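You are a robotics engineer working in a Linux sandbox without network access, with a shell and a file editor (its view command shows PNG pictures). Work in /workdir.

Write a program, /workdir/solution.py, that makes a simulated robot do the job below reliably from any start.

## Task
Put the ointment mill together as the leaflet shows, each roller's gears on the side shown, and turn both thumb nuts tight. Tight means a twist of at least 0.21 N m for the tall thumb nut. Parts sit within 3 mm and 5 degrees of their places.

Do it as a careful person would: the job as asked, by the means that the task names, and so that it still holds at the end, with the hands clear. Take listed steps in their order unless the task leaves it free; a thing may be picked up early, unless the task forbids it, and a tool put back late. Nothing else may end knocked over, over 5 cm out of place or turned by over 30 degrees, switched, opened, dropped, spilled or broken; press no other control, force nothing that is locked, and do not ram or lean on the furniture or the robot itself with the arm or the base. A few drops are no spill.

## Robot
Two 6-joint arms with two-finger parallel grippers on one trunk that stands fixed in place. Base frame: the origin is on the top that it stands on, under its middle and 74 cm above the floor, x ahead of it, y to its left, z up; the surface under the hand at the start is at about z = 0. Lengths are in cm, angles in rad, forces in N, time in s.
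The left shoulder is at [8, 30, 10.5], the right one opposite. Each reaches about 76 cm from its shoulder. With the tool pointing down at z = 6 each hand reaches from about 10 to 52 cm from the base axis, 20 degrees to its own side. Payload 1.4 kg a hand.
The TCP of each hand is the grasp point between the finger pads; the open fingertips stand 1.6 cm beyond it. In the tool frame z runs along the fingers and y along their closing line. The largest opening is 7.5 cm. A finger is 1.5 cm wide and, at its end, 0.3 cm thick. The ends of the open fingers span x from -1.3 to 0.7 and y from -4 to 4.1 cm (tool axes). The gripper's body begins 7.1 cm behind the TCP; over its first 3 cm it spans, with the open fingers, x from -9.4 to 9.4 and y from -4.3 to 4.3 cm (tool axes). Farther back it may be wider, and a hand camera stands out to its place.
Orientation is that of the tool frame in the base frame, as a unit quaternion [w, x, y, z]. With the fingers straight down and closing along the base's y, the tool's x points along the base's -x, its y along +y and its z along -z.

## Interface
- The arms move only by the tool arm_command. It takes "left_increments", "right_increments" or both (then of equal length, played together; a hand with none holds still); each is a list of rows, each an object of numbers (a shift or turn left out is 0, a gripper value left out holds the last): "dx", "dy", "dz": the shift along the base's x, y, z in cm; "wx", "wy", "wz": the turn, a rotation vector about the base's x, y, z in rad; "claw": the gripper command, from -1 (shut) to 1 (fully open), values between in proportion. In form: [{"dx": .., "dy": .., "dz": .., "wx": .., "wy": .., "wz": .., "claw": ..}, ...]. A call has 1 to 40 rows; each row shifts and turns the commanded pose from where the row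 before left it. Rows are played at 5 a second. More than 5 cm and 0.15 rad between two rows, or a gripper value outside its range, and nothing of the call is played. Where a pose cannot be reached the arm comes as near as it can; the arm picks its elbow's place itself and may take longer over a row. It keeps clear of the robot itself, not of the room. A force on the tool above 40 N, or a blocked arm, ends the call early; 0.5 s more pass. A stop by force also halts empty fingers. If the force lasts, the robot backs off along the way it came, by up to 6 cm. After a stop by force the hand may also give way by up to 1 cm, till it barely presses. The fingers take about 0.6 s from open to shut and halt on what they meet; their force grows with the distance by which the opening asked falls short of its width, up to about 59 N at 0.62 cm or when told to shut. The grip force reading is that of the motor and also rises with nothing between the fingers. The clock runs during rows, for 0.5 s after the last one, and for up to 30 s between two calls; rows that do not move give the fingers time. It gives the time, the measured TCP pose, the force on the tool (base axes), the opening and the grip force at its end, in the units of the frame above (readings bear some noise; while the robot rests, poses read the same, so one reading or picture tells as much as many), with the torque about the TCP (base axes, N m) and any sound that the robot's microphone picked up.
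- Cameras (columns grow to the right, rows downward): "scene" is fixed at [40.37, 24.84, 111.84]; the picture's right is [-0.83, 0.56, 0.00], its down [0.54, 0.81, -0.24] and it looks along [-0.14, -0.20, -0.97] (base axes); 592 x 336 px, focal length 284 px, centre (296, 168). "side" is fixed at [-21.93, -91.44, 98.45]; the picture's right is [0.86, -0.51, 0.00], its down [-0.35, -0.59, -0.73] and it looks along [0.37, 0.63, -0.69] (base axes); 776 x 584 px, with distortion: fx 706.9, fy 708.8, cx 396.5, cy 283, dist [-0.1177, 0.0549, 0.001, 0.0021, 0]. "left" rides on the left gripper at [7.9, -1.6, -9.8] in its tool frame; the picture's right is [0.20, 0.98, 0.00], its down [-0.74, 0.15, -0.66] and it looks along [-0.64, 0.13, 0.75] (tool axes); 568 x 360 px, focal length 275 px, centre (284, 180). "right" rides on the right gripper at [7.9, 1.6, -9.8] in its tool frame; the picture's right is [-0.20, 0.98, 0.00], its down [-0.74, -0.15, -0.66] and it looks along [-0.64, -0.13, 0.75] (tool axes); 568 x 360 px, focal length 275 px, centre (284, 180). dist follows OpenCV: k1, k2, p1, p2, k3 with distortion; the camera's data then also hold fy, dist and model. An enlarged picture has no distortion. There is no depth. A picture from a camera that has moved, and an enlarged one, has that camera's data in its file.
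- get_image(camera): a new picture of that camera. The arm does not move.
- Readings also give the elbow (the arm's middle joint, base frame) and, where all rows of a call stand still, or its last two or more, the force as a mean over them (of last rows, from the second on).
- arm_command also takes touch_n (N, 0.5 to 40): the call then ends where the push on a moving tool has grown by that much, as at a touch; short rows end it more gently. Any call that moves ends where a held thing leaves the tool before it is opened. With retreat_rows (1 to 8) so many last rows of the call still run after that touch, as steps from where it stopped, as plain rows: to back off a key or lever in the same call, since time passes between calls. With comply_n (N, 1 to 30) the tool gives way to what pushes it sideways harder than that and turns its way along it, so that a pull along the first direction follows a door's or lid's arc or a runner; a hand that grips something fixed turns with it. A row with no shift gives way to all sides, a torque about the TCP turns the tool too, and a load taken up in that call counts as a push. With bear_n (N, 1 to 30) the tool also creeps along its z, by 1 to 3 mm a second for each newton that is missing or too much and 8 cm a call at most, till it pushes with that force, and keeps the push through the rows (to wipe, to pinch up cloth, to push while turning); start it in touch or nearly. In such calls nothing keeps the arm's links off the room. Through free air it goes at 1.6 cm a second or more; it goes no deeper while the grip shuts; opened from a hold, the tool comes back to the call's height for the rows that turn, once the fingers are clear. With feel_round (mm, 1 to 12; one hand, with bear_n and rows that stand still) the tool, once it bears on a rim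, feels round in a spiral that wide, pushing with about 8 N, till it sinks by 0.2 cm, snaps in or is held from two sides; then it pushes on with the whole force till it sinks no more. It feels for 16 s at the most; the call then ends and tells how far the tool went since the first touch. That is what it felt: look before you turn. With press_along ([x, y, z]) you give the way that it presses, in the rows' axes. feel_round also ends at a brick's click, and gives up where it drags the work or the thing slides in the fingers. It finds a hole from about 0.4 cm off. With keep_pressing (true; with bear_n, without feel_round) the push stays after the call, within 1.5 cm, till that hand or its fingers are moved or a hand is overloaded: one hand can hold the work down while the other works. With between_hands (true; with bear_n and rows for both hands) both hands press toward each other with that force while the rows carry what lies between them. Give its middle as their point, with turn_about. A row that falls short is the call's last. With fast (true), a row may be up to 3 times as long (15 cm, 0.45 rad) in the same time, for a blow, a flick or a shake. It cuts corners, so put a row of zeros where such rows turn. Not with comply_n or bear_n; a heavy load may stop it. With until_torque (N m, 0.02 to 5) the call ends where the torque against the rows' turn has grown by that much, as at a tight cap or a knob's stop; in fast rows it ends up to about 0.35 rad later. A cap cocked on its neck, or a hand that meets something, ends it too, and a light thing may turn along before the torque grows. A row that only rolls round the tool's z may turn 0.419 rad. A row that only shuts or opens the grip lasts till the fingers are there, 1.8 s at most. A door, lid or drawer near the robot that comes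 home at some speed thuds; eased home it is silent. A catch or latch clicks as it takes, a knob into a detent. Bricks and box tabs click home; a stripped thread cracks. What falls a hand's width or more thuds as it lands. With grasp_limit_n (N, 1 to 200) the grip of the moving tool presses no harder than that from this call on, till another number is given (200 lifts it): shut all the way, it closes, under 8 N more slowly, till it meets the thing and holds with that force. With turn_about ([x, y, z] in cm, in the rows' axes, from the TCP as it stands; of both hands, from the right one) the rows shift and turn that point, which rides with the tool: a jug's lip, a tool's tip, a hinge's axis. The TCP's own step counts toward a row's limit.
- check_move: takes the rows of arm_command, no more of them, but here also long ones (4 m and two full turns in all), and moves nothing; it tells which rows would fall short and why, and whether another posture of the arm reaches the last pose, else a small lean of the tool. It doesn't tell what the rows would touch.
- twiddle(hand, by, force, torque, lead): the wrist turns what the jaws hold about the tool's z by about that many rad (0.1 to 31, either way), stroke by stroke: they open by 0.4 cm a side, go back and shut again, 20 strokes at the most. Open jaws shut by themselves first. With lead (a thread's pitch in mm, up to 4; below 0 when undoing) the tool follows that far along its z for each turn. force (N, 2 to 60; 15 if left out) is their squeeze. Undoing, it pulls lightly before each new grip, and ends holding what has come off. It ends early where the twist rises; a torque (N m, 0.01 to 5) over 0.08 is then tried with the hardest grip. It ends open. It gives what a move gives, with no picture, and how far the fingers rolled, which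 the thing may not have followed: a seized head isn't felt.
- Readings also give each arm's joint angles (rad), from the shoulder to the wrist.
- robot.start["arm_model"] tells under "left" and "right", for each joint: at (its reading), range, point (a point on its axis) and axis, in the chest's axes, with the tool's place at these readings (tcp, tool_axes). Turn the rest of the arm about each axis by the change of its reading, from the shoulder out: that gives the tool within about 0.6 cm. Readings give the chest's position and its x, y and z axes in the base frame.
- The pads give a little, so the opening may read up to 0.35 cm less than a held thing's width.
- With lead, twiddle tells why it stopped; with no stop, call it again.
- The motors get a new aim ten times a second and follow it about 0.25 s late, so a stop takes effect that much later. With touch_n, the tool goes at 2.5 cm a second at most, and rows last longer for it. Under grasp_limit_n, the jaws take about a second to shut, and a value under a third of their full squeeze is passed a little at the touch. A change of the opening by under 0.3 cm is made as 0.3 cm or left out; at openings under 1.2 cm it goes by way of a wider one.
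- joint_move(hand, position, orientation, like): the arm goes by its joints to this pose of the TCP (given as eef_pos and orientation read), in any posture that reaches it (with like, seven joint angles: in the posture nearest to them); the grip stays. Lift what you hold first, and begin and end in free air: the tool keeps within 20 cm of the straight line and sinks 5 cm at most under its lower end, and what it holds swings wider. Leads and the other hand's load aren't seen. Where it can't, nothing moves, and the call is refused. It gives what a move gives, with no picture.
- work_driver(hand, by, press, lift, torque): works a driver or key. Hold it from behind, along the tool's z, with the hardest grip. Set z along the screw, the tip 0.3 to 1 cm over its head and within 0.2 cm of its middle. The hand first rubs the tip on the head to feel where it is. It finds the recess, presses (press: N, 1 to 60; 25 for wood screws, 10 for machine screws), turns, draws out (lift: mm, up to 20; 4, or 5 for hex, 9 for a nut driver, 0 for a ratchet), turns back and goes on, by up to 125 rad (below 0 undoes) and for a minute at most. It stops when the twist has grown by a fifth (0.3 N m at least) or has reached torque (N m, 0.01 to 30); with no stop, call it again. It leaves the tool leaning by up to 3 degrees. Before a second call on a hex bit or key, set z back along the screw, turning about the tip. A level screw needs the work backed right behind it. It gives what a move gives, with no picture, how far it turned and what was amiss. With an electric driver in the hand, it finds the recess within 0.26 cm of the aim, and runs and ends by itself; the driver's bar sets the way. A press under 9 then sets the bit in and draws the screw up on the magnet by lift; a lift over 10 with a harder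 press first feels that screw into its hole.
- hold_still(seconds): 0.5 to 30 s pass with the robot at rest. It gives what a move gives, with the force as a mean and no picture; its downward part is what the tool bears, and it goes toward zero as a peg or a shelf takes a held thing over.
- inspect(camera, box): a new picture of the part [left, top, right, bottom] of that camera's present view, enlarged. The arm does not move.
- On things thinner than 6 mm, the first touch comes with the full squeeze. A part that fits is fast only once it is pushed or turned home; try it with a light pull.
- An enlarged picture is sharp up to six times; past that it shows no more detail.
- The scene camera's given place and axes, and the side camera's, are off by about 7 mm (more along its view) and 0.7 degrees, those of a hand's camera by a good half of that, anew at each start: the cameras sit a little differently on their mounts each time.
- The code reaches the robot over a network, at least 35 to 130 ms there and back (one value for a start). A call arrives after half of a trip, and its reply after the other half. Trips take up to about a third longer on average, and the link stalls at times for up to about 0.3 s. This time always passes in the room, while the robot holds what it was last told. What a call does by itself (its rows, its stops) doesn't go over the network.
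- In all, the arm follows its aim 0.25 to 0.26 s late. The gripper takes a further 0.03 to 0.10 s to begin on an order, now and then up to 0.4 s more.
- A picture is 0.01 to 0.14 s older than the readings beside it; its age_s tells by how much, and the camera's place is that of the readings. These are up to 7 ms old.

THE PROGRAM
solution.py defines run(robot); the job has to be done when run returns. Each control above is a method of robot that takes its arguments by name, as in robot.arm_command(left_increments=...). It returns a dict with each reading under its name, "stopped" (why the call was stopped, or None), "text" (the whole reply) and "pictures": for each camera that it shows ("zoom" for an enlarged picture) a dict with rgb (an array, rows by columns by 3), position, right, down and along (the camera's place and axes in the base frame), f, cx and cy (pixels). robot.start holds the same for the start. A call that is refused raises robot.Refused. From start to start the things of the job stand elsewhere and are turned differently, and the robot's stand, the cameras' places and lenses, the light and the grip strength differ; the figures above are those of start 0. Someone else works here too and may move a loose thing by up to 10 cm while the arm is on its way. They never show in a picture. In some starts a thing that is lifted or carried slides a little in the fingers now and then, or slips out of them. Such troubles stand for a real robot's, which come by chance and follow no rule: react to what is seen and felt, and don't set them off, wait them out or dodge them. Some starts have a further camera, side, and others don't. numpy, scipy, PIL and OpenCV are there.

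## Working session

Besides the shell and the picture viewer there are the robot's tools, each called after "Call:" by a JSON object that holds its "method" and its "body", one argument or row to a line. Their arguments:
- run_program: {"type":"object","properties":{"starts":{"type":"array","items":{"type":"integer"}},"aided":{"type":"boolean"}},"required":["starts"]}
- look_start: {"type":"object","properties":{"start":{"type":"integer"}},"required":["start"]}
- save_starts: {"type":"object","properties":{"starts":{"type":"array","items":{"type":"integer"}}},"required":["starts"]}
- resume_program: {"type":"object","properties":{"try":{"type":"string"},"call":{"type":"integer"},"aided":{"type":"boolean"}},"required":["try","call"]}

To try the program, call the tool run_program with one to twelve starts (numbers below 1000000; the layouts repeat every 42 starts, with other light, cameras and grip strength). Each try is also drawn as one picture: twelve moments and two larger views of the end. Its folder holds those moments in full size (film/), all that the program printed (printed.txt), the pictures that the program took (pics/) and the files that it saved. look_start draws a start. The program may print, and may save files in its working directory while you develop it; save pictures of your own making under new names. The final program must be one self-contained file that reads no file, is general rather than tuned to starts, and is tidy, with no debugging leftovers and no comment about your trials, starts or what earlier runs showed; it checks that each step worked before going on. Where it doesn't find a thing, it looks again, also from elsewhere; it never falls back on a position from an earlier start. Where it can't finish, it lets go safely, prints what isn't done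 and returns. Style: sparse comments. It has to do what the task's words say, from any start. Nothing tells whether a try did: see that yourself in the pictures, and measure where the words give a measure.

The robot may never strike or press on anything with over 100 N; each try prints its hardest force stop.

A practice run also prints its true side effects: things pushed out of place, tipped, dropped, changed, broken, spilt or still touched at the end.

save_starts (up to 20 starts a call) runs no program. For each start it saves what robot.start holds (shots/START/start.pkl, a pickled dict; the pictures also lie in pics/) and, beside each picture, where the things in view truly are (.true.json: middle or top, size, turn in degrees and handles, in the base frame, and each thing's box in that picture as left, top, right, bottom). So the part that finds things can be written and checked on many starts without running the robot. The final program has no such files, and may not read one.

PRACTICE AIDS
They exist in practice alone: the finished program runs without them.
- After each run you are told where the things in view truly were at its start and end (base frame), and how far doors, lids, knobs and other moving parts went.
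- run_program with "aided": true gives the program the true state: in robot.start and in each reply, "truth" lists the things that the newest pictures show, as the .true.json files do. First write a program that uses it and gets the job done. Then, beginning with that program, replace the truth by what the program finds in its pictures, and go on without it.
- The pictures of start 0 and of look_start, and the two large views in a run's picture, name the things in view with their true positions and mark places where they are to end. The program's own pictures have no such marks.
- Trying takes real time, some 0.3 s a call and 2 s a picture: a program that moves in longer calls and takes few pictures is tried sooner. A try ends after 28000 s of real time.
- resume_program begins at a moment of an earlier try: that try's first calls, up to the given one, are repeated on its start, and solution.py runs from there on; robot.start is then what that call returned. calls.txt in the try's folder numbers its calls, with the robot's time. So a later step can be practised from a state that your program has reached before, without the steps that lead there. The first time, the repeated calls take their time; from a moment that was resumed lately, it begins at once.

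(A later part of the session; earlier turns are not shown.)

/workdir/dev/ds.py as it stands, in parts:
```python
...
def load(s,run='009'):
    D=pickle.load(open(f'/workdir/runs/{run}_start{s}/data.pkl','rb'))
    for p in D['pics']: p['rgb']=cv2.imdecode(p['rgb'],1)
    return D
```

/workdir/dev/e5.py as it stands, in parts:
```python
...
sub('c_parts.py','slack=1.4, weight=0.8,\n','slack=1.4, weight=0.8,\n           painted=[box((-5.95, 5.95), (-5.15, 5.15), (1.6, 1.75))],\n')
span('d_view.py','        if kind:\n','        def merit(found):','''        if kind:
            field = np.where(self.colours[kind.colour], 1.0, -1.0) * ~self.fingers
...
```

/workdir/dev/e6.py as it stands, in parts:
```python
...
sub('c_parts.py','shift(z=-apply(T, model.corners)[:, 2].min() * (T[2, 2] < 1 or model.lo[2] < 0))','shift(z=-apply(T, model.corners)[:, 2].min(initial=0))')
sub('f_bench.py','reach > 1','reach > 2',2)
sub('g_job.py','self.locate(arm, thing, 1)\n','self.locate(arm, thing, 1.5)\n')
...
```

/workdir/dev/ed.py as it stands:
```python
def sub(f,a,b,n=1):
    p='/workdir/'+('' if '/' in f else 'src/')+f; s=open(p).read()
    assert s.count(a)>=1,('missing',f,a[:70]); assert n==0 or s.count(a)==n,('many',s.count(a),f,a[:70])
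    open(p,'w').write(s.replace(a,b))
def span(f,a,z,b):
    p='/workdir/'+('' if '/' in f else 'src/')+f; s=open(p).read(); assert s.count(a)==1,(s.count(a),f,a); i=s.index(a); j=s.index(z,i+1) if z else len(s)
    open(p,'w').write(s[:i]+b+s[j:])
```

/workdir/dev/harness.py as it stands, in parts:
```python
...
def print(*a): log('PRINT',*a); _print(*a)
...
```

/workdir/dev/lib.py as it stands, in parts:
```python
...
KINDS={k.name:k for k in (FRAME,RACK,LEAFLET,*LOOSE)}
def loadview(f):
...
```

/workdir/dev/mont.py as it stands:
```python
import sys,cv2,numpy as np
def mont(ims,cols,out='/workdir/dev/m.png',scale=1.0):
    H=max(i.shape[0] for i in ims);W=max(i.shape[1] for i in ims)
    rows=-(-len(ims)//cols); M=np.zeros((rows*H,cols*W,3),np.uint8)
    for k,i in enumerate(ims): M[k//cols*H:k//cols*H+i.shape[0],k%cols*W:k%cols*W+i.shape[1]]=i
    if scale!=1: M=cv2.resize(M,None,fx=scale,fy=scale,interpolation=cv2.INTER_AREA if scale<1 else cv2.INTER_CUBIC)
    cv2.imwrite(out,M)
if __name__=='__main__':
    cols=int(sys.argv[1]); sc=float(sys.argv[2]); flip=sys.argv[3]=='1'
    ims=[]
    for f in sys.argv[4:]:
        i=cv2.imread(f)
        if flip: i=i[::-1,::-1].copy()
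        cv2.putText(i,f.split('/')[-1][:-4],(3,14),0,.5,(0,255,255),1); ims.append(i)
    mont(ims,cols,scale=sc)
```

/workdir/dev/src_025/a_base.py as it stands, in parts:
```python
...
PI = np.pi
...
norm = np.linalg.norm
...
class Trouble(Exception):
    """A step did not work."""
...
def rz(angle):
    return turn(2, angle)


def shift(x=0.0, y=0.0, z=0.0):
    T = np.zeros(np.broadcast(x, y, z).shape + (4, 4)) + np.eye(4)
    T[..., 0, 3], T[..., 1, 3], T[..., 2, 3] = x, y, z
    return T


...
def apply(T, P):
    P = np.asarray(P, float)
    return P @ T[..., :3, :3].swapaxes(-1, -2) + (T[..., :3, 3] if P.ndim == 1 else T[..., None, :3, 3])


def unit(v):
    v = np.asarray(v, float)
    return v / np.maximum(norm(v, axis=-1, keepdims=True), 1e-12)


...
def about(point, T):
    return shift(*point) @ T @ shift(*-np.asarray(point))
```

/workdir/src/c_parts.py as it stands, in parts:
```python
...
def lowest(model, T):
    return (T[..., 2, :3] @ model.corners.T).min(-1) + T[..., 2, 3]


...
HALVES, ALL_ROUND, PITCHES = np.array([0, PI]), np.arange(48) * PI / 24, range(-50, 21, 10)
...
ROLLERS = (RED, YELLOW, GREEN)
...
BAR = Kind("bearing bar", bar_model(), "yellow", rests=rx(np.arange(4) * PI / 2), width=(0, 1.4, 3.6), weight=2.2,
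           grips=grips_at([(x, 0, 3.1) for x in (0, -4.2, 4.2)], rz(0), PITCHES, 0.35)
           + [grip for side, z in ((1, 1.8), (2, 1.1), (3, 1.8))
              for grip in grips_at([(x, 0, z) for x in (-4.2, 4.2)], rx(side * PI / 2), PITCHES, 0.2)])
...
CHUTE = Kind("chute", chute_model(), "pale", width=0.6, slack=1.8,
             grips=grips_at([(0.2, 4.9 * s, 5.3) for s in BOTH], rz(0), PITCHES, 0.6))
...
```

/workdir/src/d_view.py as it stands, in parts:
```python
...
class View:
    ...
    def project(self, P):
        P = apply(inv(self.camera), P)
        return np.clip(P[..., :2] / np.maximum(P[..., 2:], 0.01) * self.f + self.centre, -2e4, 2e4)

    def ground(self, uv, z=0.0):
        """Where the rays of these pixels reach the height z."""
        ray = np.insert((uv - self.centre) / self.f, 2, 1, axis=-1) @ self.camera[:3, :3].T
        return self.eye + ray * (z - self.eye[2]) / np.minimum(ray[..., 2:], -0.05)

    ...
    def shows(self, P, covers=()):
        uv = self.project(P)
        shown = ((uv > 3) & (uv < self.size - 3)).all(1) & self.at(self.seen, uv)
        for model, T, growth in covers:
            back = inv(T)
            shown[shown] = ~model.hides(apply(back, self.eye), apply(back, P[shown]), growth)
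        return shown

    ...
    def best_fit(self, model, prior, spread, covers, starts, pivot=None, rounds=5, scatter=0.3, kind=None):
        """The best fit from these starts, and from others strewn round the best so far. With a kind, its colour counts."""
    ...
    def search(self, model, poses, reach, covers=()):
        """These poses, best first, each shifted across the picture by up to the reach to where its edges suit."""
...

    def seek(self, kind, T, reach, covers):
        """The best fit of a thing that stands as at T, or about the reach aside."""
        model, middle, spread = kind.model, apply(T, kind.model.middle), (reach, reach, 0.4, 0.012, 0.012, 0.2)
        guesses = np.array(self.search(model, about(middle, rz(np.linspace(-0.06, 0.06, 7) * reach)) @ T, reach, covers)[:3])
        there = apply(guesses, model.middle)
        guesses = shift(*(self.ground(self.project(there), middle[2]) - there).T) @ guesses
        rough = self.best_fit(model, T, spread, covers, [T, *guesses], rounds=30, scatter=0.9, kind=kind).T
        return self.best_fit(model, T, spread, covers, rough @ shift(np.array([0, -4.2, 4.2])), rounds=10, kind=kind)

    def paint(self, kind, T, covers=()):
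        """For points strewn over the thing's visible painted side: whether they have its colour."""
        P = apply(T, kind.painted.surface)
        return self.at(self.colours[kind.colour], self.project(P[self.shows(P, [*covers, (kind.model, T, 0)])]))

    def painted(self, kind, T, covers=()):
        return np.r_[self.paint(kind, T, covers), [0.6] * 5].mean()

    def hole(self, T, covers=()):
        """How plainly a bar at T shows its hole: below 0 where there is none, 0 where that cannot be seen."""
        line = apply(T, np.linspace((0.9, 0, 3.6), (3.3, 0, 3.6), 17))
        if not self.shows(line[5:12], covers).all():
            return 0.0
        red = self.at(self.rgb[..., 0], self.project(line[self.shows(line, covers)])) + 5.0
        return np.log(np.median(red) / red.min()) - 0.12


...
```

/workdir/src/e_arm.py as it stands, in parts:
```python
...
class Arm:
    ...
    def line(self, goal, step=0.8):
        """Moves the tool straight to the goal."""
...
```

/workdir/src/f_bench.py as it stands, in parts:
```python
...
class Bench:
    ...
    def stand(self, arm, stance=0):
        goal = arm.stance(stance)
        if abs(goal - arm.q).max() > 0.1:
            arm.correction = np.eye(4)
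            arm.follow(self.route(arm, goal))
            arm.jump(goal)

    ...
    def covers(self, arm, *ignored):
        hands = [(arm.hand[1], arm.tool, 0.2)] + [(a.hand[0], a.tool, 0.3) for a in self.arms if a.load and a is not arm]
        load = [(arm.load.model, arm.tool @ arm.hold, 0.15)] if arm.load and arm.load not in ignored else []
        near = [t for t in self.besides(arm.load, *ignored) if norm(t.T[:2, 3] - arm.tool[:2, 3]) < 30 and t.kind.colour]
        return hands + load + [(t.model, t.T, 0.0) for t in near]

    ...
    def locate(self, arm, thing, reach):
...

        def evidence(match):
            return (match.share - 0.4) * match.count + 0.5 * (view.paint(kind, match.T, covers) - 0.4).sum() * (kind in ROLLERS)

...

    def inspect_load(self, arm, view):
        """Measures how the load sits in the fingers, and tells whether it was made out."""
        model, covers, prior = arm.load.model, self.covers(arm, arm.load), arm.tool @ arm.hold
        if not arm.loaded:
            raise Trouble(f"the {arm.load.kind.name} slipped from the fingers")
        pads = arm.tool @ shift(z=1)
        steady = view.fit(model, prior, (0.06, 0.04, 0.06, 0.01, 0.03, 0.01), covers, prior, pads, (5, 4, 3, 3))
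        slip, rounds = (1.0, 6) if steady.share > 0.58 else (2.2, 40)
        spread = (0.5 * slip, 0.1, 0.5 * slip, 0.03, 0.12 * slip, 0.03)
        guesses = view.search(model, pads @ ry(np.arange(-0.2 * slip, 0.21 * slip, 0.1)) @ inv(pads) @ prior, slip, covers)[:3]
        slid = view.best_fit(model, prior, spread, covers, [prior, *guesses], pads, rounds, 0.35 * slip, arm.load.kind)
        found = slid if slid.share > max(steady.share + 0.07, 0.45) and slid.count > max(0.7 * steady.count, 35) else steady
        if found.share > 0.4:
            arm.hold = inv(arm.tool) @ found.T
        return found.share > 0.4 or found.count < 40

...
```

Call:
{"method": "run_program", "body": {
  "starts": [19,21,22,23],
  "aided": true
}}

```text
start 19: the program ran to its end; ended at 1213 s after 578 calls; force stops 0; side effects: none; picture: runs/026_start19/film.png
truly, at the start (base frame, cm): drip pan middle [40.7, -25.1, 0.9], turned -151.0 degrees; outlet chute middle [55.3, -47.4, 3.3], turned 104.0 degrees; feed hopper middle [21.5, -37.9, 1.9], turned 175.0 degrees; bearing bar middle [16.9, -52.2, 1.8], turned 24.0 degrees; bearing bar middle [42.0, -45.9, 1.8], turned 14.0 degrees; red geared roller middle [30.9, 19.4, 3.9], turned -14.0 degrees; yellow geared roller middle [31.8, 26.9, 3.9], turned -14.0 degrees; green geared roller middle [28.2, 12.3, 3.9], turned -14.0 degrees; tall thumb nut middle [46.0, 15.0, 1.5], turned -53.0 degrees; tall thumb nut middle [41.8, 42.5, 1.5], turned -67.0 degrees; roller draining rack middle [30.6, 22.0, 2.3], turned -14.0 degrees; ointment mill frame middle [30.4, -5.0, 7.2], turned -90.0 degrees; cream base tub middle [69.9, 55.0, 7.0], turned -78.0 degrees; leaflet middle [61.1, -9.3, 13.3], turned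 -88.0 degrees
truly, at the end (base frame, cm): drip pan middle [32.8, -4.9, 3.9], turned -89.0 degrees; outlet chute middle [55.3, -47.4, 3.3], turned 104.0 degrees; feed hopper middle [21.5, -37.9, 1.9], turned 175.0 degrees; bearing bar middle [32.9, 1.2, 10.9], turned -90.0 degrees; bearing bar middle [32.9, -11.3, 10.9], turned -90.0 degrees; red geared roller middle [30.9, 19.4, 3.9], turned -14.0 degrees; yellow geared roller middle [31.8, 26.9, 3.9], turned -14.0 degrees; green geared roller middle [28.2, 12.3, 3.9], turned -14.0 degrees; tall thumb nut middle [35.0, 1.2, 15.2], turned 57.0 degrees; tall thumb nut middle [35.0, -11.3, 15.2], turned -157.0 degrees

start 21: the program ran to its end; ended at 210 s after 68 calls; force stops 0; side effects: none; picture: runs/026_start21/film.png
truly, at the start (base frame, cm): drip pan middle [14.4, -6.1, 0.9], turned -100.0 degrees; outlet chute middle [37.2, -9.2, 3.3], turned 154.0 degrees; feed hopper middle [22.9, -30.9, 1.9], turned -62.0 degrees; bearing bar middle [35.6, -23.0, 1.8], turned 20.0 degrees; bearing bar middle [54.7, -18.2, 1.8], turned -37.0 degrees; red geared roller middle [39.1, 40.7, 3.9], turned 13.0 degrees; yellow geared roller middle [36.6, 47.8, 3.9], turned 13.0 degrees; green geared roller middle [39.9, 33.2, 3.9], turned 13.0 degrees; tall thumb nut middle [36.9, 63.9, 1.5], turned -168.0 degrees; tall thumb nut middle [52.1, 57.7, 1.5], turned 146.0 degrees; roller draining rack middle [37.7, 42.9, 2.3], turned 13.0 degrees; ointment mill frame middle [30.4, 15.0, 7.2], turned -90.0 degrees; leaflet middle [64.8, 13.4, 13.3], turned -88.0 degrees; batch label box middle [69.9, -43.0, 2.5], turned -102.0 degrees
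truly, at the end (base frame, cm): drip pan middle [14.4, -6.1, 0.9], turned -100.0 degrees; outlet chute middle [37.2, -9.2, 3.3], turned 154.0 degrees; feed hopper middle [22.9, -30.9, 1.9], turned -62.0 degrees; bearing bar middle [35.6, -23.0, 1.8], turned 20.0 degrees; bearing bar middle [54.7, -18.2, 1.8], turned -37.0 degrees; red geared roller middle [39.1, 40.7, 3.9], turned 13.0 degrees; yellow geared roller middle [36.6, 47.8, 3.9], turned 13.0 degrees; green geared roller middle [39.9, 33.2, 3.9], turned 13.0 degrees; tall thumb nut middle [36.9, 63.9, 1.5], turned -168.0 degrees; tall thumb nut middle [52.1, 57.7, 1.5], turned 146.0 degrees; ointment mill frame middle [30.4, 15.0, 7.2], turned -90.0 degrees; roller draining rack middle [37.7, 42.9, 2.3], turned 13.0 degrees; leaflet middle [64.8, 13.4, 13.3], turned -88.0 degrees
in _wrapfunc
    return bound(*args, **kwds)
ValueError: attempt to get argmax of an empty sequence

start 22: the program ran to its end; ended at 1147 s after 619 calls; force stops 0; side effects: none; picture: runs/026_start22/film.png
truly, at the start (base frame, cm): drip pan middle [25.1, -17.5, 0.9], turned 67.0 degrees; outlet chute middle [42.6, -15.0, 3.3], turned -87.0 degrees; feed hopper middle [27.1, -38.2, 1.9], turned -42.0 degrees; bearing bar middle [36.0, -11.6, 1.8], turned -172.0 degrees; bearing bar middle [47.7, -31.1, 1.8], turned 139.0 degrees; red geared roller middle [29.3, 32.1, 3.9], turned -3.0 degrees; yellow geared roller middle [28.9, 39.6, 3.9], turned -3.0 degrees; green geared roller middle [28.0, 24.7, 3.9], turned -3.0 degrees; tall thumb nut middle [25.6, 57.5, 1.5], turned 97.0 degrees; tall thumb nut middle [55.0, 38.1, 1.5], turned -112.0 degrees; roller draining rack middle [28.6, 34.6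, 2.3], turned -3.0 degrees; ointment mill frame middle [30.4, 5.0, 7.2], turned -90.0 degrees; leaflet middle [62.3, -1.8, 13.3], turned -97.0 degrees; batch label box middle [69.9, -53.0, 2.5], turned -102.0 degrees
truly, at the end (base frame, cm): drip pan middle [32.8, 4.8, 3.9], turned 91.0 degrees; outlet chute middle [42.6, -15.0, 3.3], turned -87.0 degrees; feed hopper middle [27.1, -38.2, 1.9], turned -42.0 degrees; bearing bar middle [32.9, 11.3, 10.9], turned -90.0 degrees; bearing bar middle [32.9, -1.3, 10.9], turned -90.0 degrees; red geared roller middle [29.3, 32.1, 3.9], turned -3.0 degrees; yellow geared roller middle [28.9, 39.6, 3.9], turned -3.0 degrees; green geared roller middle [28.0, 24.7, 3.9], turned -3.0 degrees; tall thumb nut middle [61.7, 34.4, 1.2], turned -31.0 degrees; tall thumb nut middle [34.8, 51.1, 1.5], turned 156.0 degrees; roller draining rack middle [28.6, 34.6, 2.3], turned -3.0 degrees; cream base tub middle [69.9, 65.0, 7.0], turned -78.0 degrees; ointment mill frame middle [30.4, 5.0, 7.2], turned -90.0 degrees
Trouble(f"the fingers missed the {kind.name}")
<run_path>.Trouble: the fingers missed the thumb nut

start 23: the program ran to its end; ended at 1029 s after 523 calls; force stops 0; side effects: none; picture: runs/026_start23/film.png
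truly, at the start (base frame, cm): drip pan middle [27.7, -27.5, 0.9], turned 138.0 degrees; outlet chute middle [50.8, -35.6, 3.3], turned 98.0 degrees; feed hopper middle [31.4, -54.6, 1.9], turned -136.0 degrees; bearing bar middle [43.4, -33.3, 1.8], turned 173.0 degrees; bearing bar middle [51.4, -51.1, 1.8], turned -142.0 degrees; red geared roller middle [36.7, 19.9, 3.9], turned -3.0 degrees; yellow geared roller middle [36.1, 27.4, 3.9], turned -3.0 degrees; green geared roller middle [35.5, 12.5, 3.9], turned -3.0 degrees; tall thumb nut middle [51.2, 42.5, 1.5], turned 77.0 degrees; tall thumb nut middle [49.1, 12.2, 1.5], turned 110.0 degrees; roller draining rack middle [35.9, 22.4, 2.3], turned -3.0 degrees; ointment mill frame middle [30.4, -5.0, 7.2], turned -90.0 degrees; leaflet middle [67.0, -7.8, 13.3], turned -90.0 degrees; cream base tub middle [69.9, 55.0, 7.0], turned -78.0 degrees
truly, at the end (base frame, cm): drip pan middle [32.8, -4.8, 3.9], turned -89.0 degrees; outlet chute middle [50.8, -35.6, 3.3], turned 98.0 degrees; feed hopper middle [31.4, -54.6, 1.9], turned -136.0 degrees; bearing bar middle [32.9, 1.2, 10.9], turned -90.0 degrees; bearing bar middle [32.9, -11.2, 10.9], turned -90.0 degrees; red geared roller middle [36.7, 19.9, 3.9], turned -3.0 degrees; yellow geared roller middle [36.1, 27.4, 3.9], turned -3.0 degrees; green geared roller middle [35.5, 12.5, 3.9], turned -3.0 degrees; tall thumb nut middle [35.0, -11.3, 15.2], turned 62.0 degrees; tall thumb nut middle [35.0, 1.2, 15.2], turned 92.0 degrees
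```

```bash
cd /workdir && ./tr 26; for s in 19 22 23; do echo == $s; sed -n '/CHECKPOINT 4/,$p' runs/026_start$s/log.txt | grep -E "MOVE|CHECK " | sed -E 's/#[0-9]+//; s/grip \[[^]]*\]//; s/bearing |thumb //; s/mine-true.*//' | cut -c1-125 | head -14; done; ls runs/026*/pics/*zoom.png | wc -l; grep -n inspect runs/026_start19/calls.txt | tail -30 | grep -v scene | cut -c1-100
```

```text
19: 334 the thumb nut is not where it was seen;723 the fingers missed the bearing bar;2x 960 the thumb nut is not where it was seen;
21: 210 EXC ['run:1776', 'main:1796', 'argmax:1341', '_wrapfunc:57'] ValueError;
22: 809 the thumb nut is not where it was seen;4x 848 the fingers missed the thumb nut;998 the thumb nut is not where it was seen;4x 1036 the fingers missed the thumb nut;1147 EXC ['run:1776', 'main:1806', 'persist:1601', 'bring:1497', 'pick:1340;
23: 534 the bearing bar does not stay in its place;
== 19
515 MOVE bar right  [0. -1. 0.] from [17.7 -52.6 0.7] tilt 90 to [32.5 1.2 9.1] 1.0 hold_out
526 MOVE bar right  [-0.17 0.98 -0. ] from [17.3 -52.4 1.1] tilt 90 to [32.5 1.2 9.1] 1.0 hold_out
561 MOVE bar left  [0.5 0. -0.87] from [27.3 0.8 24.7] tilt 46 to [32.5 1.2 9.1] 1.0 fit_in
630 CHECK bar True looks 1 TRUE [2.5 6.2 10.9] yaw -90 tilt 0 
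631 MOVE bar right  [-0. -1. 0.] from [37.3 -43.7 0.7] tilt 90 to [32.4 -11.3 9.1] 1.0 hold_out
652 MOVE bar right  [0. 1. -0.] from [36.8 -43.7 0.5] tilt 90 to [32.4 -11.3 9.1] 1.0 hold_out
676 MOVE bar left  [-0.17 0. -0.98] from [28.3 -4.6 24.8] tilt 72 to [22.5 45.5 0. ] 1.0 put_down
690 MOVE bar left  [-0.34 0. -0.94] from [29.4 -4.8 24.4] tilt 72 to [27.4 -22.9 0. ] 1.0 put_down
760 MOVE bar right  [0. -1. 0.] from [31.6 -22.8 0.7] tilt 90 to [32.4 -11.3 9.1] 1.0 hold_out
775 MOVE bar right  [-0. 1. -0.] from [31.3 -22.9 0.6] tilt 90 to [32.4 -11.3 9.1] 1.0 hold_out
807 MOVE bar left  [0.5 0. -0.87] from [24.4 -10.9 26.1] tilt 45 to [27.1 -22.7 0. ] 1.0 put_down
820 MOVE bar left  [-0.5 0. -0.87] from [24.7 -11. 25.8] tilt 45 to [22.4 -22.5 0. ] 1.0 put_down
868 MOVE bar right  [0.34 0. -0.94] from [22.4 -22.8 0.3] tilt 1 to [32.4 -11.3 9.1] 1.0 fit_in
930 CHECK bar True looks 1 TRUE [2.5 -6.3 10.9] yaw -90 tilt 0 
== 22
488 MOVE bar left  [0.17 0.98 -0. ] from [49.9 49.3 0.7] tilt 90 to [33.3 12.1 9.1] 1.0 hold_out
498 MOVE bar left  [-0.17 -0.98 0. ] from [48.1 49.9 0.9] tilt 90 to [33.3 12.1 9.1] 1.0 hold_out
530 MOVE bar right  [0.64 -0. -0.77] from [22.5 1.3 27.3] tilt 36 to [33.3 12.1 9.1] 1.0 fit_in
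542 MOVE bar right  [-0.5 0. -0.87] from [22.5 1.4 27.1] tilt 36 to [23.2 -15.6 0. ] 1.0 put_down
595 MOVE bar left  [0.34 0. -0.94] from [23.5 -11.2 0.1] tilt 0 to [33.3 12.1 9.1] 1.0 fit_in
683 CHECK bar True looks 1 TRUE [2.5 6.3 10.9] yaw -90 tilt 0 
685 MOVE bar right  [-0. -1. 0.] from [42.4 -48. 0.7] tilt 90 to [33.7 -0.4 9.1] 1.0 hold_out
724 MOVE bar left  [0.64 -0. -0.77] from [24.2 -10.2 23.8] tilt 72 to [33.7 -0.4 9.1] 1.0 fit_in
787 CHECK bar True looks 1 TRUE [2.5 -6.3 10.9] yaw -90 tilt 0 
788 MOVE nut left  [0.34 -0. -0.94] from [26.6 54. -0. ] tilt 0 to [35.4 12.2 13.7] 1.0 fit_in
798 MOVE nut left  [0.5 0. -0.87] from [23.7 53. -0.1] tilt 0 to [35.4 12.2 13.7] 1.0 fit_in
819 MOVE nut left  [0.17 -0. -0.98] from [33.4 50.7 -0. ] tilt 0 to [35.4 12.2 13.7] 1.0 fit_in
857 MOVE nut left  [-0.34 0. -0.94] from [33.8 50.4 -0. ] tilt 0 to [35.4 12.2 13.7] 1.0 fit_in
893 MOVE nut left  [-0.17 -0. -0.98] from [33.9 50.6 -0. ] tilt 0 to [35.4 12.2 13.7] 1.0 fit_in
== 23
440 MOVE bar right  [-0. 1. -0.] from [40.6 -38.2 0.7] tilt 90 to [32.2 1.4 9.1] 1.0 hold_out
477 MOVE bar left  [0.34 0. -0.94] from [22.5 -2. 27.6] tilt 38 to [32.2 1.4 9.1] 1.0 fit_in
489 MOVE bar left  [-0.17 0. -0.98] from [22.5 -2.3 27.5] tilt 39 to [19.1 37.4 0. ] 1.0 put_down
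498 MOVE bar left  [0.5 0. -0.87] from [22.4 -2.1 27.4] tilt 39 to [32.2 1.4 9.1] 1.0 fit_in
505 MOVE bar left  [-0.34 -0. -0.94] from [22.8 -2.5 27.5] tilt 39 to [12.7 9.7 0. ] 1.0 put_down
514 MOVE bar left  [0.17 -0. -0.98] from [22.6 -2.1 27.4] tilt 39 to [32.2 1.4 9.1] 1.0 fit_in
520 MOVE bar left  [-0.5 -0. -0.87] from [22.7 -2.5 27.3] tilt 39 to [44.8 43.5 0. ] 1.0 put_down
528 MOVE bar left  [0.34 0. -0.94] from [22.7 -2.3 27.4] tilt 39 to [32.2 1.4 9.1] 1.0 fit_in
568 MOVE bar right  [0. 1. -0.] from [27.6 -22.6 0.7] tilt 90 to [32.2 1.4 9.1] 1.0 hold_out
606 MOVE bar left  [0.5 0. -0.87] from [25.7 -2.5 28.1] tilt 41 to [32.2 1.4 9.1] 1.0 fit_in
618 MOVE bar left  [-0.17 -0. -0.98] from [25.9 -2.5 28.1] tilt 41 to [43.1 46.8 0. ] 1.0 put_down
667 MOVE bar left  [0.34 -0. -0.94] from [43.2 46.5 -0.1] tilt 1 to [32.2 1.4 9.1] 1.0 fit_in
717 CHECK bar True looks 1 TRUE [2.5 6.2 10.9] yaw -90 tilt 0 
719 MOVE bar right  [-0. 1. -0.] from [19.4 -47.8 0.7] tilt 90 to [32.4 -11.1 9.1] 1.0 hold_out
173
156:156 383.3 s inspect
161:161 403.1 s inspect
164:164 416.3 s inspect
333:333 760.2 s inspect
334:334 760.3 s inspect
335:335 760.4 s inspect
336:336 760.5 s inspect
337:337 760.6 s inspect
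338:338 760.7 s inspect
339:339 760.8 s inspect
340:340 760.9 s inspect
450:450 973.1 s inspect
451:451 973.2 s inspect
452:452 973.3 s inspect
453:453 973.5 s inspect
454:454 973.5 s inspect
455:455 973.6 s inspect
456:456 973.7 s inspect
457:457 973.8 s inspect
472:472 1008.9 s inspect
473:473 1009.0 s inspect
474:474 1009.1 s inspect
475:475 1009.2 s inspect
476:476 1009.3 s inspect
477:477 1009.4 s inspect
478:478 1009.5 s inspect
479:479 1009.6 s inspect
484:484 1026.6 s inspect
485:485 1026.7 s inspect
490:490 1043.0 s inspect
```

```bash
cd /workdir && W=120 ./lg 26 23 "^477#" "grips|follow|claw|MOVE" | head -16; W=150 ./lg 26 22 "^788#" "grips|follow|MOVE|FRAMEFIT|trim" | head -24; for f in runs/026_start{19,22,23}/pics/*zoom.json; do python3 -c "
import json,sys;d=json.load(open('$f'))
if d['position'][2]<40: print('$f')"; done
```

```text
477#216 fit v49 bearing bar q83 n155 p84 [0.01 0. 0.01] [0 2 1]
477#216 fit v49 bearing bar q83 n155 p84 [0.01 0.01 0.01] [-4 3 2]
477#216 load [-7.22 3.01 27.57] TRUE [-7.2 4. 28.7] yaw 65 tilt 39 mine-true [0.1 0. 0.3] y-18 F [0. 1. -3.]
489#221 fit v50 bearing bar q69 n133 p40 [0. -0.23 -0.02] [-5 7 11]
489#221 fit v50 bearing bar q69 n134 p40 [-0.02 -0.22 -0.03] [-8 -3 20]
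498#225 fit v51 bearing bar q75 n37 p46 [-0.06 0.14 -0.15] [-2 2 -4]
498#225 fit v51 bearing bar q74 n37 p47 [-0.09 0.17 -0.13] [-3 2 -5]
505#229 fit v52 bearing bar q76 n137 p43 [0.33 -0.35 0.06] [-5 0 6]
505#229 fit v52 bearing bar q76 n137 p43 [0.33 -0.35 0.06] [-5 0 6]
514#233 fit v53 bearing bar q77 n44 p49 [-0.13 0.36 -0.1 ] [-3 2 -11]
514#233 fit v53 bearing bar q77 n44 p49 [-0.13 0.36 -0.1 ] [-3 2 -11]
520#237 fit v54 bearing bar q72 n126 p43 [0.11 -0.38 -0.11] [1 0 8]
520#237 fit v54 bearing bar q72 n126 p43 [0.11 -0.38 -0.11] [1 0 8]
528#241 fit v55 bearing bar q78 n42 p41 [-0. 0.14 0.07] [-1 2 -9]
528#241 fit v55 bearing bar q78 n42 p41 [-0. 0.14 0.07] [-1 2 -9]
534#245 fit v56 bearing bar q69 n133 p42 [0. -0.09 0.08] [-3 -4 6]
788#371 CHECKPOINT 7 cpu 93
797#373 claw (np.float64(6.35),) 6.33 [-0. 0. -0.]
798#375 fit v86 thumb nut q56 n68 p62 [-2.88 -0.96 -0.11] [0 1 -9]
798#375 fit v86 thumb nut q55 n68 p61 [-2.88 -0.97 -0.1 ] [0 1 -8]
804#377 claw (np.float64(6.35),) 6.33 [-0. 0.01 0.01]
805#379 fit v87 thumb nut q52 n73 p67 [0.1 0.66 -0.18] [-2 1 -1]
805#379 fit v87 thumb nut q53 n73 p66 [0.09 0.62 -0.16] [-1 1 1]
809#382 fit v88 thumb nut q16 n74 p1 [0.85 0.68 -0.01] [-1 0 2]
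809#382 fit v88 thumb nut q16 n74 p1 [0.85 0.69 -0.03] [-1 0 2]
809#382 TROUBLE the thumb nut is not where it was seen
810#383 claw (7.83,) 7.5 [0.05 -0.03 0. ]
819#394 identify v89 3s missing ['thumb nut'] frame[0.6 0.8]2 leaflet[-0.9 1.5]4 rack[0.3 0.9]0 drip pan[8.3 23.4]25 bearing bar[-2.7 23.7]-6 bearing 
830#396 claw (np.float64(6.35),) 6.41 [-0. -0. -0.]
831#398 fit v90 thumb nut q53 n66 p62 [-2.66 -0.49 -0.03] [-1 0 34]
831#398 fit v90 thumb nut q60 n65 p62 [-2.94 -0.29 0.05] [0 0 -24]
835#401 fit v91 thumb nut q59 n68 p71 [-0.04 -0.23 -0.1 ] [0 -1 0]
835#401 fit v91 thumb nut q60 n68 p71 [-0.03 -0.23 -0.11] [0 -1 0]
839#404 fit v92 thumb nut q61 n70 p65 [0.04 -0.12 -0.39] [1 0 5]
839#404 fit v92 thumb nut q60 n70 p65 [0.04 -0.12 -0.4 ] [1 0 6]
844#407 claw (0,) 1.26 [0.01 0.01 0.01]
845#408 claw (np.float64(5.15),) 5.18 [-0. 0.01 -0. ]
848#409 TROUBLE the fingers missed the thumb nut
849#410 claw (6.68,) 6.66 [-0.01 0.01 -0.01]
857#421 identify v93 3s missing ['thumb nut'] frame[0.6 0.8]2 leaflet[-0.9 1.5]4 rack[0.3 0.9]0 drip pan[8.3 23.4]25 bearing bar[-2.7 23.7]-6 bearing 
runs/026_start19/pics/093_zoom.json
runs/026_start22/pics/079_zoom.json
runs/026_start23/pics/079_zoom.json
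```

```bash
cd /workdir && python3 dev/mont.py 2 0.62 0 runs/026_start23/v05{0,1}.jpg runs/026_start22/v09{0,2}.jpg && cp dev/m.png dev/m2.png && python3 dev/mont.py 2 0.9 1 runs/026_start19/pics/093_zoom.png runs/026_start23/pics/079_zoom.png
```

```text
(no output)
```

View /workdir/dev/m2.png

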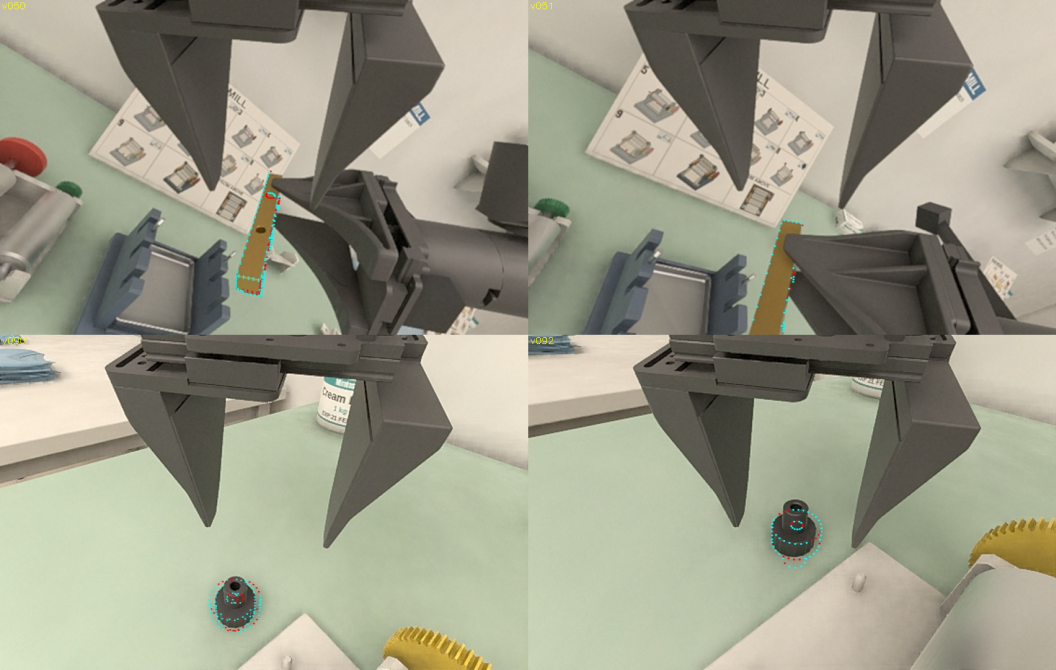

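View /workdir/dev/m.png

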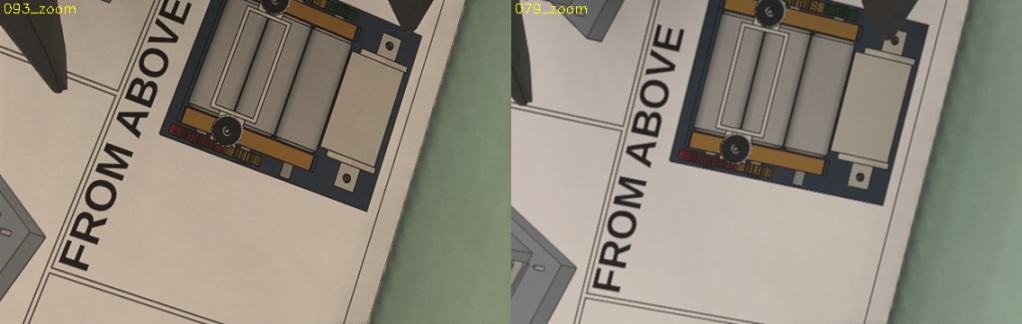

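```bash
cd /workdir/dev && cat > e9.py <<'E'
from ed import *
span('d_view.py','    def seek(self, kind','    def paint(self','''    def slide(self, model, poses, reach, covers):
        """The best three of a search, brought back along the line of sight to the level on which they stood."""
        guesses = np.array(self.search(model, poses, reach, covers)[:3])
        there = apply(guesses, model.middle)
        heights = there[:, 2] - lowest(model, guesses) + lowest(model, poses[0])
        return shift(*(self.ground(self.project(there), heights[:, None]) - there).T) @ guesses

    def seek(self, kind, T, reach, covers):
        """The best fit of a thing that stands as at T, or about the reach aside."""
        model, spread = kind.model, (reach, reach, 0.4, 0.012, 0.012, 0.2)
        guesses = self.slide(model, about(apply(T, model.middle), rz(np.linspace(-0.06, 0.06, 7) * reach)) @ T, reach, covers)
        rough = self.best_fit(model, T, spread, covers, [T, *guesses], rounds=30, scatter=0.9, kind=kind).T
        return self.best_fit(model, T, spread, covers, rough @ shift(np.array([0, -4.2, 4.2])), rounds=10, kind=kind)

    def rivals(self, kind, T, reach, covers):
        """Other ways in which a thing that was thought to stand at T may stand."""
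        if kind in (CHUTE, *ROLLERS):
            return [T @ rz(PI)]
        if len(kind.rests) == 1 or lowest(kind.model, T) > 1.5:
            return []
        turned = shift(*apply(T, kind.model.middle)[:2], lowest(kind.model, T)) @ rz(ALL_ROUND)
        return [self.slide(kind.model, turned @ shift(*-apply(rest, kind.model.middle)[:2]) @ rest, reach, covers)[0]
                for rest in kind.rests]

    def evidence(self, kind, found, covers):
        return (found.share - 0.4) * found.count + 0.5 * (self.paint(kind, found.T, covers) - 0.4).sum() * (kind.colour != "pale")

''')
sub('d_view.py','if not self.shows(line[5:12], covers).all():','if unit(self.eye - line[8]) @ T[:3, 2] < 0.3 or not self.shows(line[5:12], covers).all():')
sub('f_bench.py','a.tool, 0.3) for a in','a.tool, 0.7) for a in')
span('f_bench.py','''
        def evidence(match):''','    def inspect_load','''        found = expected = view.seek(kind, before, reach, covers)
        if reach > 2:
            rivals = [view.seek(kind, T, reach, covers) for T in view.rivals(kind, before, reach, covers)]
            found = max([expected, *rivals], key=lambda match: view.evidence(kind, match, covers) * (1 + 0.08 * (match is expected)))
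            if kind is BAR and view.hole(found.T @ rz(PI), covers) > view.hole(found.T, covers):
                found = found._replace(T=found.T @ rz(PI))
        if found.share < (0.5 if view.painted(kind, found.T, covers) > 0.35 else 0.68):
            raise Trouble(f"the {kind.name} is not where it was seen")
        thing.T = found.T
        return found is expected and norm(apply(found.T - before, kind.model.corners), axis=1).max() < 3

''')
E
python3 e9.py && cat > t20.py <<'E'
exec(open('/workdir/dev/lib.py').read())
K=KINDS[sys.argv[2]]; n=0
for f in sorted(glob.glob(f'/workdir/runs/{sys.argv[1]}/v*.pkl'))[::int(sys.argv[3])]:
    v=loadview(f); x=next((x for x in v.d['fits'] if x['name']==K.name),None)
    if not x or v.d['load'] or lowest(K.model,x['prior'])>1.5: continue
    c=x['covers']; tr=[u for u in v.d['truth'] if K.name in u['name']]
    if not tr: continue
    u=min(tr,key=lambda u:norm(u['centre']-x['prior'][:3,3]))
    if norm(u['centre']-apply(x['prior'],K.model.middle))>4: continue
    t0=time.time(); M=[v.seek(K,T,3,c) for T in [x['prior'],*v.rivals(K,x['prior'],3,c)]]; e=np.array([v.evidence(K,m,c) for m in M]); e[0]*=1.08; tl=[np.degrees(np.arccos(np.clip(m.T[2,2],-1,1))) for m in M]; n+=1
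    bad=abs(tl[e.argmax()]-u['tilt'])>10
    if bad or e.argmax(): print(f[-16:-4],'BAD' if bad else '',u['tilt'],round(tl[0]),e.round(),[round(m.share*100) for m in M],[round(100*v.painted(K,m.T,c)) for m in M],f'{time.time()-t0:.0f}s')
print(n)
E
(timeout 570 python3 t20.py '026*' 'thumb nut' 2 >/tmp/o1 & timeout 570 python3 t20.py '026*' 'bearing bar' 2 > /tmp/o2; wait); cat /tmp/o1 /tmp/o2 | cut -c1-150 | head -50; cd ..; W=150 ./lg 26 19 "^690#" "grips|MOVE|FRAMEFIT" | head -14
```

```text
start19/v029 BAD 0 0 [-54. -47. -16. -23. -25.] [42, 43, 54, 50, 51] [2, 2, 6, 4, 3] 3s
start19/v107  0 0 [-31.   0. -41. -26. -39.] [48, 0, 57, 60, 49] [2, 60, 1, 2, 1] 2s
start22/v029 BAD 0 0 [110. 103.  80. -25. 119.] [79, 78, 52, 40, 79] [97, 98, 79, 2, 96] 6s
start22/v086  180 0 [ 42.  45.  47.  53. 105.] [56, 57, 53, 54, 81] [58, 63, 66, 63, 81] 5s
start22/v091  180 0 [ 62.  55.  56.  70. 126.] [60, 61, 59, 60, 81] [67, 66, 69, 69, 95] 5s
start22/v094  177 0 [ 20.  27.  59. -12. 118.] [56, 55, 53, 31, 75] [47, 54, 68, 5, 91] 5s
start22/v096  177 0 [ 60.  60.  65. -22. 118.] [59, 60, 54, 51, 76] [72, 75, 72, 2, 98] 5s
start22/v099  180 0 [ 41.  40.  63.  65. 113.] [64, 64, 62, 59, 78] [56, 58, 67, 65, 89] 5s
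start22/v102  180 0 [ 48.  43.  70.  97. 123.] [62, 57, 54, 61, 80] [59, 60, 81, 87, 90] 7s
start22/v104  180 0 [ 38.  40.  57. -44. 114.] [67, 66, 59, 48, 85] [58, 65, 63, 1, 97] 5s
start22/v107  180 0 [ 51.  39.  75.  82. 109.] [58, 55, 59, 65, 78] [61, 59, 83, 78, 88] 5s
start22/v110  180 0 [ 51.  54.  90.  65. 115.] [55, 62, 59, 54, 81] [65, 67, 87, 69, 91] 4s
start22/v112  180 0 [ 57.  81.  89. 108. 118.] [59, 56, 64, 64, 82] [64, 82, 94, 94, 92] 6s
start22/v115  180 0 [ 32.  38.  68.  21. 112.] [65, 67, 55, 55, 72] [51, 55, 72, 45, 95] 5s
start22/v118  180 0 [ 50.  47.  55.  78. 121.] [61, 61, 51, 58, 80] [63, 63, 68, 74, 89] 5s
start22/v120  180 0 [ 60.  57.  63. -19. 138.] [64, 60, 55, 42, 85] [69, 73, 72, 3, 98] 5s
start22/v123  180 0 [ 82.  48.  62. 100. 128.] [57, 64, 62, 63, 81] [77, 59, 73, 91, 92] 5s
31
start19/v067  90 90 [160.  32. 164.  61. 150.] [92, 56, 91, 59, 91] [74, 60, 79, 64, 76] 6s
start22/v017 BAD 0 1 [56. 50. 19. 58. 21.] [73, 70, 43, 49, 35] [45, 46, 52, 62, 72] 7s
start22/v021  0 0 [44. 45. 26. 39. 32.] [77, 77, 55, 59, 56] [43, 47, 42, 46, 45] 6s
start23/v072 BAD 0 1 [53. 47. 35. 57. 34.] [74, 75, 45, 58, 35] [46, 44, 62, 56, 71] 4s
start23/v084  90 89 [ 98.  23. 101.  33.  97.] [81, 54, 82, 42, 82] [75, 62, 78, 72, 75] 4s
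start23/v096  0 0 [57. 58. 12. 47. 21.] [72, 72, 38, 41, 40] [45, 49, 57, 66, 68] 4s
35
690#298 fit v71 bearing bar q66 n82 p60 [1.01 -0.31 -0.41] [17 -7 101]
690#298 fit v71 bearing bar q66 n82 p60 [0.99 -0.31 -0.41] [17 -7 101]
698#299 follow l 26 [20.5 -0.9 25.3] err [0.05 -0.01 0.24] [3 -2 -8 9 -5 4] w 4.97
699#300 claw (np.float64(5.0),) 4.97 [0.02 0.01 -0. ]
700#302 fit v72 bearing bar q80 n126 p46 [-0.78 0.56 0.37] [-19 13 -73]
700#302 fit v72 bearing bar q79 n125 p45 [-0.8 0.56 0.37] [-19 13 -74]
703#303 follow l 2 [20.9 -1.4 24.7] err [-0.02 -0.07 0.13] [-3 4 -8 5 6 1] w 4.97
704#305 fit v73 bearing bar q80 n127 p41 [-0.15 -0.04 -0.01] [-7 4 -10]
704#305 fit v73 bearing bar q80 n127 p41 [-0.15 -0.04 -0.01] [-7 4 -11]
707#306 follow l 4 [22.4 -2.9 23.8] err [0.12 0.52 0.34] [-5 -14 -3 15 29 -4] w 4.95
708#308 fit v74 bearing bar q62 n84 p39 [1.03 -1.23 -0.47] [-2 1 -18]
708#308 fit v74 bearing bar q62 n84 p39 [1.02 -1.24 -0.47] [-3 1 -19]
718#316 trim {} [-0.94 1.84 0.87] -> [0.1 0.44 0.16] 8
719#317 claw (0,) 0.0 [-0.37 -0.43 0.97]
```

```bash
cd /workdir; ls; wc -l src/*.py; cat mk.sh; ls runs | tail -5
```

```text
__pycache__
dev
lg
mk.sh
pics
runs
shots
sm
solution.py
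src
start0
tr
   94 src/a_base.py
  119 src/b_geom.py
  163 src/c_parts.py
  281 src/d_view.py
  227 src/e_arm.py
  314 src/f_bench.py
  432 src/g_job.py
 1630 total
#!/bin/bash
cd /workdir; cat src/*.py dev/harness.py dev/$1.py > solution.py; python3 -m py_compile solution.py
025_start144
026_start19
026_start21
026_start22
026_start23
```

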